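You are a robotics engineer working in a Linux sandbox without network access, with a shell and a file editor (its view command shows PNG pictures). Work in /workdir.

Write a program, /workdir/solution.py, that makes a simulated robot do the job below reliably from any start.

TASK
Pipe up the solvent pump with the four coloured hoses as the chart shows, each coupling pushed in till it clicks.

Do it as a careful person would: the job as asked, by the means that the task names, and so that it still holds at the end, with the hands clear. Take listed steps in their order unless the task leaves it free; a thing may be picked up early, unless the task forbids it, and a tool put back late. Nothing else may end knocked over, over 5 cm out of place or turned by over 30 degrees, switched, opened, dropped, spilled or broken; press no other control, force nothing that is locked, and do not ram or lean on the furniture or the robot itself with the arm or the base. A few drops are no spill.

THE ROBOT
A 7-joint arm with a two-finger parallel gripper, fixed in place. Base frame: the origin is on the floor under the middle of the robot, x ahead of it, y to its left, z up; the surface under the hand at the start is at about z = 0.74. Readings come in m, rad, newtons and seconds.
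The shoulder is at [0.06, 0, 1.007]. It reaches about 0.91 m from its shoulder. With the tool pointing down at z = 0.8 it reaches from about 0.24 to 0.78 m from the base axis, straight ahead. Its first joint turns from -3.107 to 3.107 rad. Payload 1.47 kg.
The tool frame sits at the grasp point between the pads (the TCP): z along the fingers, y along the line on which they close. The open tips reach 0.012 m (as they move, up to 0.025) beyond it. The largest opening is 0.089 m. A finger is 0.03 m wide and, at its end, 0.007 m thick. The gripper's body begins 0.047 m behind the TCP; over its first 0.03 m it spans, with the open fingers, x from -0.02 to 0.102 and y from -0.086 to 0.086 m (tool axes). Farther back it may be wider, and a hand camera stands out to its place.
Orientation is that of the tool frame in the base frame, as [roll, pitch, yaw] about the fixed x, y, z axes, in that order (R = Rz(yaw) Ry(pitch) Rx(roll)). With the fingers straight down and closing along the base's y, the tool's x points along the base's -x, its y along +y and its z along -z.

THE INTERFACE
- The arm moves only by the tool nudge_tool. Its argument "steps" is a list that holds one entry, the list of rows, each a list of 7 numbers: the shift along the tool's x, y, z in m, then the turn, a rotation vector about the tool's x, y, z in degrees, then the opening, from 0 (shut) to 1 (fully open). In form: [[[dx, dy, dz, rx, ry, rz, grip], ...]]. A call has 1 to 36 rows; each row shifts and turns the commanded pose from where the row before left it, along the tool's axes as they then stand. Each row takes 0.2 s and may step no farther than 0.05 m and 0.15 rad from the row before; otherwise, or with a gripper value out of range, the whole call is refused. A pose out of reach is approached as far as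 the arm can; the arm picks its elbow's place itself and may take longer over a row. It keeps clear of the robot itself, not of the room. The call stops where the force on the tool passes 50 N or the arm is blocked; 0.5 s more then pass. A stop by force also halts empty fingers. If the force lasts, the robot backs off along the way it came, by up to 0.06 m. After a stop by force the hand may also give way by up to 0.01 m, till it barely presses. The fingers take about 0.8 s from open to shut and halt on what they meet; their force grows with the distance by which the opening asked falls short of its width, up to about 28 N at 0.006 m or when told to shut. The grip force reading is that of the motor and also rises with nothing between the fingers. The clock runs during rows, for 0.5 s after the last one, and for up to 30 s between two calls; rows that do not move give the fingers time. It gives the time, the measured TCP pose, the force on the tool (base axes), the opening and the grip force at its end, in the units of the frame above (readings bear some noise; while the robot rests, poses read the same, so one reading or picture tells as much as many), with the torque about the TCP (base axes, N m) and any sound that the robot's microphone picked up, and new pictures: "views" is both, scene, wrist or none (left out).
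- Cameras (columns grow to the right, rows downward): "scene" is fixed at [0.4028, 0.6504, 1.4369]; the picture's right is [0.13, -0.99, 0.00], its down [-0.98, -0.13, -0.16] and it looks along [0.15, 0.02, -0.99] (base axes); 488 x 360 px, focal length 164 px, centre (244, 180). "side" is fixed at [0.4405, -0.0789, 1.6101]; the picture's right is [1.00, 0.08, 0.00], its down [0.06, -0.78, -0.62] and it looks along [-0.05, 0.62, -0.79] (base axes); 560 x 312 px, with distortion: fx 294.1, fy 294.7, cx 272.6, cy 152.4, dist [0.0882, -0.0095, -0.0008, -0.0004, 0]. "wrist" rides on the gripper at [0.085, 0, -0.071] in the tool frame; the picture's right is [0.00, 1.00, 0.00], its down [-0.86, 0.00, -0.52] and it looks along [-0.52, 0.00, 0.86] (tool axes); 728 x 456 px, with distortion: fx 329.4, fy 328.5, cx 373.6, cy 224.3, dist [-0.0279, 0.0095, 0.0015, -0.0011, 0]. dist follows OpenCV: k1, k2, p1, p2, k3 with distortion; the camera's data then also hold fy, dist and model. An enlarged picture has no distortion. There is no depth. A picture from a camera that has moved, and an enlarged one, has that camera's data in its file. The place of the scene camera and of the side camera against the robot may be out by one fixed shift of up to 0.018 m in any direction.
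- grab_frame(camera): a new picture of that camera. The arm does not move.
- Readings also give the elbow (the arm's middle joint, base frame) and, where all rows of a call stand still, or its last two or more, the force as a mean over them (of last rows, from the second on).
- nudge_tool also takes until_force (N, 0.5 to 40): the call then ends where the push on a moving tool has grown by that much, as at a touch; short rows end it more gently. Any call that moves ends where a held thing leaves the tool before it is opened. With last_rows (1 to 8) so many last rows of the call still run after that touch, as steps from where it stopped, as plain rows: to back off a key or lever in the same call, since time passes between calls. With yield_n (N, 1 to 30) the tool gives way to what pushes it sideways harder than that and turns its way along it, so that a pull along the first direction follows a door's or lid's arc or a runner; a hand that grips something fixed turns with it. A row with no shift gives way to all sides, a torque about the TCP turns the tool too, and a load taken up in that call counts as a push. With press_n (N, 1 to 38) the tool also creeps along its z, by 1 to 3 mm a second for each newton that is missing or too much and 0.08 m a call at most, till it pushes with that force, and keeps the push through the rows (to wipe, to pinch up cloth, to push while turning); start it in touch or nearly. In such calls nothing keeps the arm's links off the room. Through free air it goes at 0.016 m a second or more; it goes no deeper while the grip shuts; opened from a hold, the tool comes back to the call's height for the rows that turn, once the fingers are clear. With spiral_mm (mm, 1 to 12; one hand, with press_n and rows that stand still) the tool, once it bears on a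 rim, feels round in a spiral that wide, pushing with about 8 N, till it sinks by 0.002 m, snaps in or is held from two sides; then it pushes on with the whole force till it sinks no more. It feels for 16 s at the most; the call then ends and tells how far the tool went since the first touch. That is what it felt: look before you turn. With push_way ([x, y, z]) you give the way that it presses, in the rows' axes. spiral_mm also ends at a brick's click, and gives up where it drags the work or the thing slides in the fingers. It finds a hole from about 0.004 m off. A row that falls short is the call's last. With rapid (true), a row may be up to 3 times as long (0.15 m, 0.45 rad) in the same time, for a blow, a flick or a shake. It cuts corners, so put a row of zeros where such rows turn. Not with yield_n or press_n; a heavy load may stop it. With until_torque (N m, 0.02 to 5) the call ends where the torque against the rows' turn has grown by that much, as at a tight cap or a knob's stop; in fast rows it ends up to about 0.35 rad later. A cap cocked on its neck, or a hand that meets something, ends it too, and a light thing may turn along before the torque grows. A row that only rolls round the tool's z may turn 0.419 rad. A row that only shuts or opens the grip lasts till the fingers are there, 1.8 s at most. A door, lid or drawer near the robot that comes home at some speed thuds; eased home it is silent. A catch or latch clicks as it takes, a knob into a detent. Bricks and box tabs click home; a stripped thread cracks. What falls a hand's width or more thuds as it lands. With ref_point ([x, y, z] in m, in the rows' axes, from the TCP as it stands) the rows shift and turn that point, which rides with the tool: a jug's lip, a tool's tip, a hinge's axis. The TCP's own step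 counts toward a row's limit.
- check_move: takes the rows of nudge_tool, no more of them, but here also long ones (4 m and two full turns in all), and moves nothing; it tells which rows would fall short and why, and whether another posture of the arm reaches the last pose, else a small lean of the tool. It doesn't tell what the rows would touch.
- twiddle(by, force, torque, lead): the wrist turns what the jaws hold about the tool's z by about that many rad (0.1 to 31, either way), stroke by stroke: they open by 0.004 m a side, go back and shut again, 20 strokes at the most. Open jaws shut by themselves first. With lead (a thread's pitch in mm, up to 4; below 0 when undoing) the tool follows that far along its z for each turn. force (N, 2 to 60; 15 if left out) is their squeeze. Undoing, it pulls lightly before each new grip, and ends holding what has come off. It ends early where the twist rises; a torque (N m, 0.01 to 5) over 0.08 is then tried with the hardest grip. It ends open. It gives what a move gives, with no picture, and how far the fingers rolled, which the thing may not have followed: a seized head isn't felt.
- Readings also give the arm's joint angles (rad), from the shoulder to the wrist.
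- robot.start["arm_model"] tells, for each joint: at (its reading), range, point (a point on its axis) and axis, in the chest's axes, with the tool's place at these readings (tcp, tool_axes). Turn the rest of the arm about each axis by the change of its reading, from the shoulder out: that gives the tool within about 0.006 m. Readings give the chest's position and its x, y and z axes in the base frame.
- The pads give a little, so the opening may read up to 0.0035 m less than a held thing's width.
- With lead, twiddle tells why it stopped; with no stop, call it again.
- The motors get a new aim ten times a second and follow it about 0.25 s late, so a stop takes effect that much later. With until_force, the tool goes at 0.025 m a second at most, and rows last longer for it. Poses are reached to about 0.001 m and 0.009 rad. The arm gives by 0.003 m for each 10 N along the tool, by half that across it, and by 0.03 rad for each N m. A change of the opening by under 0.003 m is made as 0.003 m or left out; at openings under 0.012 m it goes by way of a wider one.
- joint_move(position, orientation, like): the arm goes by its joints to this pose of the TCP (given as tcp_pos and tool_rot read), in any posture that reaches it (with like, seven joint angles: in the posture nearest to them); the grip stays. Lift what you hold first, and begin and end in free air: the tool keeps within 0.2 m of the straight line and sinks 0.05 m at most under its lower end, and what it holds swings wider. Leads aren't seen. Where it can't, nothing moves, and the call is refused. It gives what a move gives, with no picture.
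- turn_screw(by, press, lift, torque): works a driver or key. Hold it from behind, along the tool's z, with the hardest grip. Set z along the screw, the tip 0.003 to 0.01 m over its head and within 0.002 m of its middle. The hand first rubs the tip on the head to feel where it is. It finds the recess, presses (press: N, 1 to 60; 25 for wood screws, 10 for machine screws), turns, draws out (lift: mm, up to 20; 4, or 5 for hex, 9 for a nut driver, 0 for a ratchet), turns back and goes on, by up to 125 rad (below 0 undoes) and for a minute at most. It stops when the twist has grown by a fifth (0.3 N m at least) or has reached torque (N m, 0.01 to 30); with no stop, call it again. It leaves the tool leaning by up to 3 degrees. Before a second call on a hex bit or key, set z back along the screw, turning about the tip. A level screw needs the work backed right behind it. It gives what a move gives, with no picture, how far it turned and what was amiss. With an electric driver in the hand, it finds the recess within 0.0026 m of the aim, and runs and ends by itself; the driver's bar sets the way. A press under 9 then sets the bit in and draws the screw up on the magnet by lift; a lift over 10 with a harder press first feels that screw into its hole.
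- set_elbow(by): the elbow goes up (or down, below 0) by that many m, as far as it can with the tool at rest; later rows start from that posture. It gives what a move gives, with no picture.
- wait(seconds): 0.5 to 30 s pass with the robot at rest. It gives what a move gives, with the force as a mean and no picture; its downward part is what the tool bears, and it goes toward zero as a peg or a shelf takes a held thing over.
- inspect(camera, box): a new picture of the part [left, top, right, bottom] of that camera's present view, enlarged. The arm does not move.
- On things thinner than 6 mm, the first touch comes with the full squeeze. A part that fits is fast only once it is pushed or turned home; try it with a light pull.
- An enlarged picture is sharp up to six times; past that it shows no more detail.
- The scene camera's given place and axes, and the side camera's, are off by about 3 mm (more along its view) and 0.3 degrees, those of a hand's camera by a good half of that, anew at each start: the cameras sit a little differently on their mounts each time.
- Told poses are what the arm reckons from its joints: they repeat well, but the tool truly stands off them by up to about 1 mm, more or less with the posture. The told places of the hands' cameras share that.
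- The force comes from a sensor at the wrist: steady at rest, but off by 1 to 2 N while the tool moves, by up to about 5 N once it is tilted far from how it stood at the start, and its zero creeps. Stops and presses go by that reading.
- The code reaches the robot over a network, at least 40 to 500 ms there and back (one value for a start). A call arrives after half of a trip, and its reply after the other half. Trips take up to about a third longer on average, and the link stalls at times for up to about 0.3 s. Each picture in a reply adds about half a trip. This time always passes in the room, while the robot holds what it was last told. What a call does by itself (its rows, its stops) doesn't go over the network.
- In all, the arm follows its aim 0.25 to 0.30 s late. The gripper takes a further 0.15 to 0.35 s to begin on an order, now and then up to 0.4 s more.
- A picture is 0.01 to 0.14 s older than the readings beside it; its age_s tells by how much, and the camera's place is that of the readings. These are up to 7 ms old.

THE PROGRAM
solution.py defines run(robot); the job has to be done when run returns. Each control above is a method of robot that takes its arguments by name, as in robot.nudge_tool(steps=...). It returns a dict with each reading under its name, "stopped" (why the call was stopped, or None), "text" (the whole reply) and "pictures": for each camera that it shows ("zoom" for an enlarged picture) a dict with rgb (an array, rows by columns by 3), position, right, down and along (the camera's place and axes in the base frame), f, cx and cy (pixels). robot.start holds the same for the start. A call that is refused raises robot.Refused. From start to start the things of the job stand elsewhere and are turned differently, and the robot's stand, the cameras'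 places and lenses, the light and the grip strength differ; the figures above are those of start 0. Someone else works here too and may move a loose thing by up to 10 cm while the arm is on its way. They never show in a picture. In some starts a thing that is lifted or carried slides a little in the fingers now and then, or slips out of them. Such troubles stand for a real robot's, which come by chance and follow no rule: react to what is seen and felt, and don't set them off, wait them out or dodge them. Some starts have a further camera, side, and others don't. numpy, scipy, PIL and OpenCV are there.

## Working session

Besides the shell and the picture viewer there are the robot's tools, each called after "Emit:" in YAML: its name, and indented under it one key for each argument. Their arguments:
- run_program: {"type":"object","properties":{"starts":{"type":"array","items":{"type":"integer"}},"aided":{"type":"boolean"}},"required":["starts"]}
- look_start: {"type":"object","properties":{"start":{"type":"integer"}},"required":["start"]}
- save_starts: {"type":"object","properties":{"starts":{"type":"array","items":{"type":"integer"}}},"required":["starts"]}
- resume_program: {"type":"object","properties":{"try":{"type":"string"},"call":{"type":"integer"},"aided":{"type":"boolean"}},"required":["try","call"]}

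Start 0 reads:
time: 0.0
tcp_pos: [0.2376, 0.4746, 1.0796]
tool_rot: [-3.142, 0.0, 3.142]
wrist_force: [0.0, 0.0, 0.0]
wrist_torque: [0.0, 0.0, 0.0]
opening: 0.0887
finger_force: 0.1
joint angles: [1.189, 0.098, 0.026, 1.602, -0.003, 1.442, -1.927]
elbow: [0.0888, 0.076, 1.2931]
chest position: [-0.0002, -0.0, 1.0071]
chest axes: [[1.0, -0.0002, 0.0], [0.0002, 1.0, 0.0], [0.0, 0.0, 1.0]]
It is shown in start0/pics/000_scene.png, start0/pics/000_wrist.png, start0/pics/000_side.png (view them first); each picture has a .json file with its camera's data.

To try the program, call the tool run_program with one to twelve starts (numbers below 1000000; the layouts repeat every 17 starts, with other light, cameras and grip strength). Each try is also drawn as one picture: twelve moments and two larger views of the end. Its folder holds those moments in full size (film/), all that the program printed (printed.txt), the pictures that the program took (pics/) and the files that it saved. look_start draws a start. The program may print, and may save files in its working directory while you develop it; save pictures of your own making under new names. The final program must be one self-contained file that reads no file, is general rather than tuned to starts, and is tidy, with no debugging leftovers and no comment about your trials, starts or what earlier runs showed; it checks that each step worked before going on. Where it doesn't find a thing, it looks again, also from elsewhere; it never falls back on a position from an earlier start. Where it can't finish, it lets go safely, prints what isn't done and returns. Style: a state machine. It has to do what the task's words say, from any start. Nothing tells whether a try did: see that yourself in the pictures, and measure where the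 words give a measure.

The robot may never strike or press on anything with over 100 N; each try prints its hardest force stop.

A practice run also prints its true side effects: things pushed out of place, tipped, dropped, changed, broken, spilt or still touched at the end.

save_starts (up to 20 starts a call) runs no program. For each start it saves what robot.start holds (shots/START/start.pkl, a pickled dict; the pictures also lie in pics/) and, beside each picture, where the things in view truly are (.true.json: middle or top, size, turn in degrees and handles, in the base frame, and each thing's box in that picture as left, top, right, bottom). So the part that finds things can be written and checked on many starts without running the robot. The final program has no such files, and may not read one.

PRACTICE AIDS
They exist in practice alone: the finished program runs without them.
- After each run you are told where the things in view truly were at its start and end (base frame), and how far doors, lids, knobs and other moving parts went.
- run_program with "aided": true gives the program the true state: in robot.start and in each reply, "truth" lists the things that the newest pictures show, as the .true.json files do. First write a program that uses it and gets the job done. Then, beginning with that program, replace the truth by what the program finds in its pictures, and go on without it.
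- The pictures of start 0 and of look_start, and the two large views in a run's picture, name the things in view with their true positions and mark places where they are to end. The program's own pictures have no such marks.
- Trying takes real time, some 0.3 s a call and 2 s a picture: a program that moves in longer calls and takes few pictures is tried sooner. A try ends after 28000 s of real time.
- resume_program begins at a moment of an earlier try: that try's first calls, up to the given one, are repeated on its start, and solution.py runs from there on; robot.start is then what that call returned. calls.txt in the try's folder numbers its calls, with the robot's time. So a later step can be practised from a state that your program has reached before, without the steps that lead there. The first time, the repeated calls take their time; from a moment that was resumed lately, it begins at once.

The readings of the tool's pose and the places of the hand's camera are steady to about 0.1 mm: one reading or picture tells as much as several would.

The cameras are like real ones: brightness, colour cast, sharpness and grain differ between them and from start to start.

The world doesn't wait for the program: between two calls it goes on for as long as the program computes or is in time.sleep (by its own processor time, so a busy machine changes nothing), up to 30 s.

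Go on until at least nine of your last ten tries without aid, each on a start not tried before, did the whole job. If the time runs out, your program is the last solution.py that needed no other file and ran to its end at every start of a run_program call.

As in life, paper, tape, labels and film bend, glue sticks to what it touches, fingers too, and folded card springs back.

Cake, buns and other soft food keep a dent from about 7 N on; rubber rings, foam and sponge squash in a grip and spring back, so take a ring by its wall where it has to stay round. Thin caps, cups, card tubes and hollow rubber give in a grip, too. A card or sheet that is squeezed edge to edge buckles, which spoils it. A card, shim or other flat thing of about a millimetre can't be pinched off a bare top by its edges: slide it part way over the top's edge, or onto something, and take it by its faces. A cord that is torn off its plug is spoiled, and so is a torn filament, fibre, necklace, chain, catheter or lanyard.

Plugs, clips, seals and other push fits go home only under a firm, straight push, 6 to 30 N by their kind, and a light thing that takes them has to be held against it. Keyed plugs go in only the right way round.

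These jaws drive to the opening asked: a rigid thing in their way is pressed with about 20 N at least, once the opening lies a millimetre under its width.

```bash
cd /workdir; ls -laR . | head -50; cat start0/pics/*.json; nproc; free -g; python3 -c "import cv2,scipy,numpy;print(cv2.__version__,scipy.__version__,numpy.__version__)"
```

```text
.:
total 16
drwxr-xr-x  4 agent agent 4096 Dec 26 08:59 .
drwxr-xr-x 22 root  root  4096 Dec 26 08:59 ..
drwxr-xr-x  2 agent agent 4096 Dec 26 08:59 pics
drwxr-xr-x  3 agent agent 4096 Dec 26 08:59 start0

./pics:
total 8
drwxr-xr-x 2 agent agent 4096 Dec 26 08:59 .
drwxr-xr-x 4 agent agent 4096 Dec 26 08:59 ..

./start0:
total 12
drwxr-xr-x 3 agent agent 4096 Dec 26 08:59 .
drwxr-xr-x 4 agent agent 4096 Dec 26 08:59 ..
drwxr-xr-x 2 agent agent 4096 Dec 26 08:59 pics

./start0/pics:
total 1044
drwxr-xr-x 2 agent agent   4096 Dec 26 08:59 .
drwxr-xr-x 3 agent agent   4096 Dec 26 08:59 ..
-rw-r--r-- 1 agent agent    197 Jan  1  1970 000_scene.json
-rw-r--r-- 1 agent agent 299467 Jan  1  1970 000_scene.png
-rw-r--r-- 1 agent agent    276 Jan  1  1970 000_side.json
-rw-r--r-- 1 agent agent 296433 Jan  1  1970 000_side.png
-rw-r--r-- 1 agent agent    273 Jan  1  1970 000_wrist.json
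-rw-r--r-- 1 agent agent 444994 Jan  1  1970 000_wrist.png
{"position": [0.4028, 0.6504, 1.4369], "right": [0.1287, -0.9917, 0.0], "down": [-0.9795, -0.1272, -0.156], "along": [0.1547, 0.0201, -0.9878], "f": 163.5, "cx": 244.0, "cy": 180.0, "age_s": 0.073}{"position": [0.4405, -0.0789, 1.6101], "right": [0.9966, 0.0826, 0.0], "down": [0.0649, -0.7833, -0.6182], "along": [-0.0511, 0.6161, -0.786], "f": 294.1, "cx": 272.6, "cy": 152.4, "fy": 294.7, "dist": [0.0882, -0.0095, -0.0008, -0.0004, 0], "model": "radial", "age_s": 0.09}{"position": [0.1526, 0.4743, 1.1494], "right": [0.001, 1.0, 0.0008], "down": [0.8564, -0.0012, 0.5164], "along": [0.5164, 0.0002, -0.8564], "f": 329.4, "cx": 373.6, "cy": 224.3, "fy": 328.5, "dist": [-0.0279, 0.0095, 0.0015, -0.0011, 0], "model": "radial", "age_s": 0.037}2
               total        used        free      shared  buff/cache   available
Mem:               3           0           3           0           0           3
Swap:              0           0           0
4.12.0 1.16.1 2.3.5
```

View /workdir/start0/pics/000_scene.png

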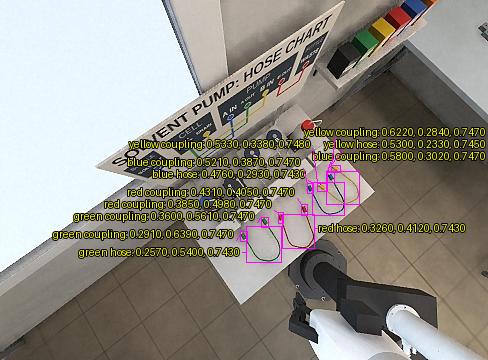

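View /workdir/start0/pics/000_wrist.png

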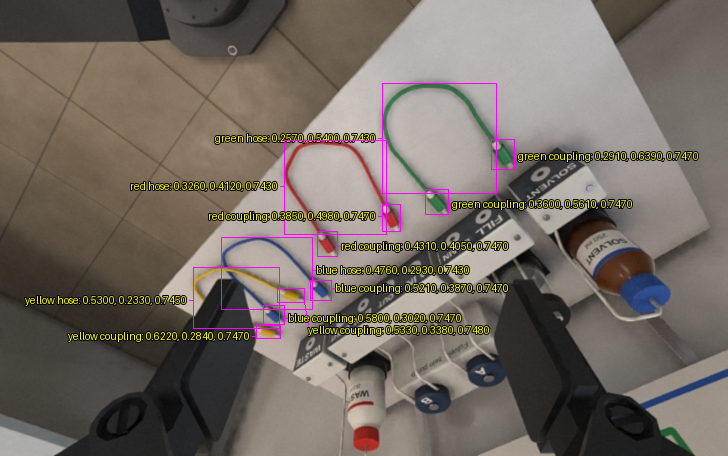

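View /workdir/start0/pics/000_side.png

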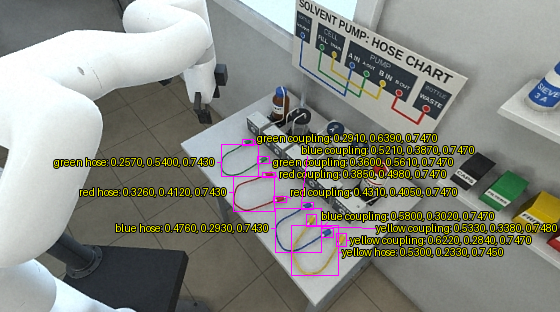

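Emit:
save_starts:
  starts: [0,1,2,3,4,5,6,7,8,9,10,11,12,13,14,15,16]

```text
shots/0: start.pkl, pics/000_scene.true.json, pics/000_wrist.true.json, pics/000_side.true.json
shots/1: start.pkl, pics/000_scene.true.json, pics/000_wrist.true.json, pics/000_side.true.json
shots/2: start.pkl, pics/000_scene.true.json, pics/000_wrist.true.json, pics/000_side.true.json
shots/3: start.pkl, pics/000_scene.true.json, pics/000_wrist.true.json, pics/000_side.true.json
shots/4: start.pkl, pics/000_scene.true.json, pics/000_wrist.true.json, pics/000_side.true.json
shots/5: start.pkl, pics/000_scene.true.json, pics/000_wrist.true.json, pics/000_side.true.json
shots/6: start.pkl, pics/000_scene.true.json, pics/000_wrist.true.json, pics/000_side.true.json
shots/7: start.pkl, pics/000_scene.true.json, pics/000_wrist.true.json, pics/000_side.true.json
shots/8: start.pkl, pics/000_scene.true.json, pics/000_wrist.true.json, pics/000_side.true.json
shots/9: start.pkl, pics/000_scene.true.json, pics/000_wrist.true.json, pics/000_side.true.json
shots/10: start.pkl, pics/000_scene.true.json, pics/000_wrist.true.json, pics/000_side.true.json
shots/11: start.pkl, pics/000_scene.true.json, pics/000_wrist.true.json, pics/000_side.true.json
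shots/12: start.pkl, pics/000_scene.true.json, pics/000_wrist.true.json, pics/000_side.true.json
shots/13: start.pkl, pics/000_scene.true.json, pics/000_wrist.true.json, pics/000_side.true.json
shots/14: start.pkl, pics/000_scene.true.json, pics/000_wrist.true.json, pics/000_side.true.json
shots/15: start.pkl, pics/000_scene.true.json, pics/000_wrist.true.json, pics/000_side.true.json
shots/16: start.pkl, pics/000_scene.true.json, pics/000_wrist.true.json, pics/000_side.true.json
```

```bash
cd /workdir; ls -R shots/0; cat shots/0/pics/000_wrist.true.json; echo; cat shots/0/pics/000_scene.true.json; python3 -c "
import pickle
for s in range(17):
    d=pickle.load(open(f'shots/{s}/start.pkl','rb'))
    if s==0:
        for k,v in d.items():
            if k!='pictures': print(k,v)
    print(s,d['tcp_pos'],d['tool_rot'],[(k,p['rgb'].shape,p['f'],p['position']) for k,p in d['pictures'].items()])
"
```

```text
shots/0:
pics
start.pkl

shots/0/pics:
000_scene.json
000_scene.png
000_scene.true.json
000_side.json
000_side.png
000_side.true.json
000_wrist.json
000_wrist.png
000_wrist.true.json
{"time_s": 0.0, "things": [{"name": "green hose", "centre": [0.257, 0.54, 0.743], "corners": [[0.21, 0.552, 0.743], [0.246, 0.487, 0.743], [0.344, 0.548, 0.747], [0.275, 0.626, 0.747]], "top_z": 0.747, "box": [382, 83, 496, 193]}, {"name": "green coupling", "centre": [0.291, 0.639, 0.747], "size": [0.015, 0.015, 0.045], "yaw": -49.0, "tilt": 90, "foot_top_z": [0.74, 0.755], "box": [491, 139, 514, 169]}, {"name": "green coupling", "centre": [0.36, 0.561, 0.747], "size": [0.015, 0.015, 0.045], "yaw": -48.0, "tilt": 90, "foot_top_z": [0.74, 0.755], "box": [425, 189, 448, 214]}, {"name": "red hose", "centre": [0.326, 0.412, 0.743], "corners": [[0.28, 0.438, 0.743], [0.318, 0.357, 0.743], [0.412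, 0.396, 0.747], [0.367, 0.489, 0.747]], "top_z": 0.747, "box": [284, 140, 386, 234]}, {"name": "red coupling", "centre": [0.385, 0.498, 0.747], "size": [0.015, 0.015, 0.045], "yaw": -64.0, "tilt": 90, "foot_top_z": [0.74, 0.755], "box": [382, 204, 400, 231]}, {"name": "red coupling", "centre": [0.431, 0.405, 0.747], "size": [0.015, 0.015, 0.045], "yaw": -64.0, "tilt": 90, "foot_top_z": [0.74, 0.755], "box": [317, 231, 337, 256]}, {"name": "blue hose", "centre": [0.476, 0.293, 0.743], "corners": [[0.424, 0.306, 0.743], [0.458, 0.24, 0.742], [0.563, 0.29, 0.747], [0.504, 0.375, 0.747]], "top_z": 0.747, "box": [221, 237, 312, 309]}, {"name": "blue coupling", "centre": [0.521, 0.387, 0.747], "size": [0.015, 0.015, 0.045], "yaw": -55.0, "tilt": 90, "foot_top_z": [0.74, 0.755], "box": [310, 280, 331, 300]}, {"name": "blue coupling", "centre": [0.58, 0.302, 0.747], "size": [0.015, 0.015, 0.045], "yaw": -55.0, "tilt": 90, "foot_top_z": [0.74, 0.755], "box": [263, 305, 284, 324]}, {"name": "yellow hose", "centre": [0.53, 0.233, 0.745], "corners": [[0.523, 0.32, 0.748], [0.478, 0.23, 0.748], [0.529, 0.18, 0.744], [0.611, 0.267, 0.747]], "top_z": 0.748, "box": [193, 267, 279, 328]}, {"name": "yellow coupling", "centre": [0.533, 0.338, 0.748], "size": [0.015, 0.015, 0.045], "yaw": -31.0, "tilt": 89, "foot_top_z": [0.74, 0.755], "box": [277, 288, 304, 302]}, {"name": "yellow coupling", "centre": [0.622, 0.284, 0.747], "size": [0.015, 0.015, 0.045], "yaw": -31.0, "tilt": 90, "foot_top_z": [0.74, 0.755], "box": [256, 325, 280, 338]}]}
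{"time_s": 0.0, "things": [{"name": "green hose", "centre": [0.257, 0.54, 0.743], "corners": [[0.21, 0.552, 0.743], [0.246, 0.487, 0.743], [0.344, 0.548, 0.747], [0.275, 0.626, 0.747]], "top_z": 0.747, "box": [246, 226, 281, 262]}, {"name": "green coupling", "centre": [0.291, 0.639, 0.747], "size": [0.015, 0.015, 0.045], "yaw": -49.0, "tilt": 90, "foot_top_z": [0.74, 0.755], "box": [240, 231, 247, 241]}, {"name": "green coupling", "centre": [0.36, 0.561, 0.747], "size": [0.015, 0.015, 0.045], "yaw": -48.0, "tilt": 90, "foot_top_z": [0.74, 0.755], "box": [261, 217, 268, 227]}, {"name": "red hose", "centre": [0.326, 0.412, 0.743], "corners": [[0.28, 0.438, 0.743], [0.318, 0.357, 0.743], [0.412, 0.396, 0.747], [0.367, 0.489, 0.747]], "top_z": 0.747, "box": [282, 214, 314, 248]}, {"name": "red coupling", "centre": [0.385, 0.498, 0.747], "size": [0.015, 0.015, 0.045], "yaw": -64.0, "tilt": 90, "foot_top_z": [0.74, 0.755], "box": [278, 212, 283, 223]}, {"name": "red coupling", "centre": [0.431, 0.405, 0.747], "size": [0.015, 0.015, 0.045], "yaw": -64.0, "tilt": 90, "foot_top_z": [0.74, 0.755], "box": [301, 204, 307, 215]}, {"name": "blue hose", "centre": [0.476, 0.293, 0.743], "corners": [[0.424, 0.306, 0.743], [0.458, 0.24, 0.742], [0.563, 0.29, 0.747], [0.504, 0.375, 0.747]], "top_z": 0.747, "box": [312, 182, 344, 215]}, {"name": "blue coupling", "centre": [0.521, 0.387, 0.747], "size": [0.015, 0.015, 0.045], "yaw": -55.0, "tilt": 90, "foot_top_z": [0.74, 0.755], "box": [307, 183, 313, 193]}, {"name": "blue coupling", "centre": [0.58, 0.302, 0.747], "size": [0.015, 0.015, 0.045], "yaw": -55.0, "tilt": 90, "foot_top_z": [0.74, 0.755], "box": [327, 172, 334, 182]}, {"name": "yellow hose", "centre": [0.53, 0.233, 0.745], "corners": [[0.523, 0.32, 0.748], [0.478, 0.23, 0.748], [0.529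, 0.18, 0.744], [0.611, 0.267, 0.747]], "top_z": 0.748, "box": [326, 171, 359, 204]}, {"name": "yellow coupling", "centre": [0.533, 0.338, 0.748], "size": [0.015, 0.015, 0.045], "yaw": -31.0, "tilt": 89, "foot_top_z": [0.74, 0.755], "box": [317, 183, 327, 191]}, {"name": "yellow coupling", "centre": [0.622, 0.284, 0.747], "size": [0.015, 0.015, 0.045], "yaw": -31.0, "tilt": 90, "foot_top_z": [0.74, 0.755], "box": [331, 165, 340, 172]}]}stopped None
text time: 0.0
tcp_pos: [0.2376, 0.4746, 1.0796]
tool_rot: [-3.142, 0.0, 3.142]
wrist_force: [0.0, 0.0, 0.0]
wrist_torque: [0.0, 0.0, 0.0]
opening: 0.0887
finger_force: 0.1
joint angles: [1.189, 0.098, 0.026, 1.602, -0.003, 1.442, -1.927]
elbow: [0.0888, 0.076, 1.2931]
chest position: [-0.0002, -0.0, 1.0071]
chest axes: [[1.0, -0.0002, 0.0], [0.0002, 1.0, 0.0], [0.0, 0.0, 1.0]]
time 0.0
tcp_pos [0.2376, 0.4746, 1.0796]
tool_rot [-3.142, 0.0, 3.142]
wrist_force [0.0, 0.0, 0.0]
wrist_torque [0.0, 0.0, 0.0]
opening 0.0887
finger_force 0.1
joint angles [1.189, 0.098, 0.026, 1.602, -0.003, 1.442, -1.927]
elbow [0.0888, 0.076, 1.2931]
chest position [-0.0002, -0.0, 1.0071]
chest axes [[1.0, -0.0002, 0.0], [0.0002, 1.0, 0.0], [0.0, 0.0, 1.0]]
arm_model {'at': [1.18839, 0.09826, 0.02635, 1.60169, -0.00262, 1.44129, -1.92649], 'range': [[-3.05433, 3.05433], [-2.02458, 2.05949], [-3.05433, 3.05433], [-0.05236, 3.15905], [-3.05433, 3.05433], [-1.65806, 3.10669], [-3.05433, 3.05433]], 'point': [[0.06, 0.0, 0.0], [0.06, 0.0, 0.0], [0.0707, 0.0266, 0.2916], [0.0889, 0.0756, 0.2864], [0.2109, 0.4033, 0.3193], [0.2109, 0.4033, 0.3193], [0.2374, 0.4746, 0.2223]], 'axis': [[0.0, 0.0, 1.0], [-0.9278, 0.3731, 0.0], [0.0366, 0.0909, 0.9952], [-0.9373, 0.3486, 0.0026], [0.3454, 0.9296, -0.1286], [-0.9374, 0.3482, -0.0001], [0.0002, 0.0004, -1.0]],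 'slides': [False, False, False, False, False, False, False], 'tcp': [0.2374, 0.4746, 0.0725], 'tool_axes': [[-1.0, 0.0001, -0.0002], [0.0001, 1.0, 0.0004], [0.0002, 0.0004, -1.0]]}
0 [0.2376, 0.4746, 1.0796] [-3.142, 0.0, 3.142] [('scene', (360, 488, 3), 163.5, array([0.4028, 0.6504, 1.4369])), ('wrist', (456, 728, 3), 329.4, array([0.1526, 0.4743, 1.1494])), ('side', (312, 560, 3), 294.1, array([ 0.4405, -0.0789,  1.6101]))]
1 [0.386, 0.1079, 1.0575] [3.141, 0.0, 3.142] [('scene', (360, 488, 3), 230.4, array([ 0.3949, -0.635 ,  1.4462])), ('wrist', (456, 728, 3), 329.4, array([0.3012, 0.1075, 1.1274])), ('side', (312, 560, 3), 323.0, array([ 0.2903, -0.3957,  1.5202]))]
2 [0.3353, -0.3189, 1.1274] [3.141, 0.0, 3.141] [('scene', (360, 488, 3), 174.5, array([0.2327, 0.4918, 1.2849])), ('wrist', (456, 728, 3), 329.4, array([ 0.2498, -0.3188,  1.1974])), ('side', (312, 560, 3), 420.8, array([-0.4646,  0.9885,  1.7538]))]
3 [0.2459, 0.3008, 1.0703] [3.141, 0.0, -3.14] [('scene', (360, 488, 3), 209.6, array([0.3992, 0.6437, 1.4378])), ('wrist', (456, 728, 3), 329.4, array([0.1607, 0.3001, 1.1402])), ('side', (312, 560, 3), 420.8, array([-0.4849,  1.1039,  1.8477]))]
4 [0.4525, 0.0973, 1.0612] [-3.14, 0.002, -3.14] [('scene', (360, 488, 3), 239.6, array([ 0.4057, -0.4887,  1.4418])), ('wrist', (456, 728, 3), 329.4, array([0.3677, 0.0972, 1.1306])), ('side', (312, 560, 3), 272.1, array([ 0.2242, -0.409 ,  1.5822]))]
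5 [0.4538, -0.0893, 1.0306] [-3.142, 0.002, 3.141] [('scene', (360, 488, 3), 214.5, array([0.0612, 0.6393, 1.4455])), ('wrist', (456, 728, 3), 329.4, array([ 0.3687, -0.0899,  1.1   ])), ('side', (312, 560, 3), 420.8, array([-0.0346,  0.9699,  1.5196]))]
6 [0.3812, 0.2076, 1.0815] [-3.142, 0.002, -3.141] [('scene', (360, 488, 3), 246.4, array([ 0.0609, -0.6376,  1.2875])), ('wrist', (456, 728, 3), 329.4, array([0.2957, 0.2079, 1.1512])), ('side', (312, 560, 3), 328.4, array([0.3119, 0.6257, 1.3985]))]
7 [0.3892, 0.0381, 1.0788] [3.14, -0.002, -3.142] [('scene', (360, 488, 3), 191.2, array([ 0.2264, -0.4875,  1.2834])), ('wrist', (456, 728, 3), 329.4, array([0.3037, 0.0376, 1.149 ])), ('side', (312, 560, 3), 301.1, array([ 0.1724, -0.4044,  1.6097]))]
8 [0.3563, 0.3086, 1.1082] [3.142, 0.0, 3.142] [('scene', (360, 488, 3), 205.0, array([0.063 , 0.6427, 1.2846])), ('wrist', (456, 728, 3), 329.4, array([0.2712, 0.3077, 1.1779])), ('side', (312, 560, 3), 322.3, array([ 0.3103, -0.5335,  1.4665]))]
9 [0.4356, -0.1564, 1.0351] [3.142, 0.0, 3.141] [('scene', (360, 488, 3), 221.0, array([ 0.4087, -0.6392,  1.2832])), ('wrist', (456, 728, 3), 329.4, array([ 0.3507, -0.1562,  1.1045])), ('side', (312, 560, 3), 420.8, array([0.1102, 0.7574, 1.0608]))]
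10 [0.3842, 0.2579, 1.0741] [-3.141, 0.0, 3.142] [('scene', (360, 488, 3), 223.4, array([0.0561, 0.6371, 1.2836])), ('wrist', (456, 728, 3), 329.4, array([0.2993, 0.2575, 1.1441])), ('side', (312, 560, 3), 320.7, array([ 0.1514, -0.4425,  1.501 ]))]
11 [0.3982, -0.0136, 1.0415] [3.141, 0.0, -3.142] [('scene', (360, 488, 3), 199.1, array([0.0538, 0.6363, 1.2838])), ('wrist', (456, 728, 3), 329.4, array([ 0.3132, -0.0141,  1.1115])), ('side', (312, 560, 3), 400.0, array([-0.2182,  0.656 ,  1.1639]))]
12 [0.4454, -0.0084, 1.0434] [3.141, 0.0, -3.141] [('scene', (360, 488, 3), 183.1, array([ 0.0527, -0.6349,  1.2853])), ('wrist', (456, 728, 3), 329.4, array([ 0.361 , -0.0083,  1.1133])), ('side', (312, 560, 3), 281.5, array([0.1955, 0.5149, 1.6118]))]
13 [0.3648, 0.1424, 1.1197] [-3.142, 0.0, -3.14] [('scene', (360, 488, 3), 229.0, array([ 0.2272, -0.6367,  1.285 ])), ('wrist', (456, 728, 3), 329.4, array([0.2804, 0.1422, 1.1894])), ('side', (312, 560, 3), 300.9, array([0.1327, 0.4835, 1.5527]))]
14 [0.4645, 0.0489, 1.0801] [-3.142, 0.002, 3.142] [('scene', (360, 488, 3), 240.1, array([0.2269, 0.6371, 1.2841])), ('wrist', (456, 728, 3), 329.4, array([0.3792, 0.0484, 1.1499])), ('side', (312, 560, 3), 319.8, array([0.2486, 0.7491, 1.4531]))]
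15 [0.4278, -0.2346, 1.0256] [-3.141, 0.0, 3.141] [('scene', (360, 488, 3), 229.4, array([0.0635, 0.4913, 1.2865])), ('wrist', (456, 728, 3), 329.4, array([ 0.3433, -0.2347,  1.0953])), ('side', (312, 560, 3), 420.8, array([0.2618, 0.8857, 1.1045]))]
16 [0.4293, -0.1722, 1.1177] [3.141, -0.002, -3.141] [('scene', (360, 488, 3), 204.9, array([ 0.0648, -0.6452,  1.4456])), ('wrist', (456, 728, 3), 329.4, array([ 0.3443, -0.1715,  1.1876])), ('side', (312, 560, 3), 420.8, array([-0.0876,  0.7904,  1.6538]))]
```

```bash
cd /workdir; mkdir -p v; cat > mont.py <<'E'
import cv2,numpy as np,sys
def mont(ims,cols,out,scale=1,labels=None):
    h=max(i.shape[0] for i in ims); w=max(i.shape[1] for i in ims)
    rows=(len(ims)+cols-1)//cols
    M=np.zeros((rows*h,cols*w,3),np.uint8)
    for k,i in enumerate(ims):
        i=i.copy()
        if labels: cv2.putText(i,str(labels[k]),(5,20),0,0.7,(255,0,255),2)
        M[k//cols*h:k//cols*h+i.shape[0],k%cols*w:k%cols*w+i.shape[1]]=i
    if scale!=1: M=cv2.resize(M,None,fx=scale,fy=scale,interpolation=cv2.INTER_AREA if scale<1 else cv2.INTER_CUBIC)
    cv2.imwrite(out,M)
if __name__=='__main__':
    out=sys.argv[1]; cols=int(sys.argv[2]); sc=float(sys.argv[3])
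    mont([cv2.imread(f) for f in sys.argv[4:]],cols,out,sc,[f[-22:] for f in sys.argv[4:]])
E
python3 -c "
from mont import *
for k,r in enumerate([range(0,6),range(6,12),range(12,17)]):
    mont([cv2.imread(f'shots/{s}/pics/000_wrist.png') for s in r],2,f'v/w{k}.png',1,list(r))
mont([cv2.imread(f'shots/{s}/pics/000_side.png') for s in range(17)],3,f'v/side.png',1,list(range(17)))
mont([cv2.imread(f'shots/{s}/pics/000_scene.png') for s in range(17)],4,f'v/scene.png',1,list(range(17)))
"
```

```text
(no output)
```

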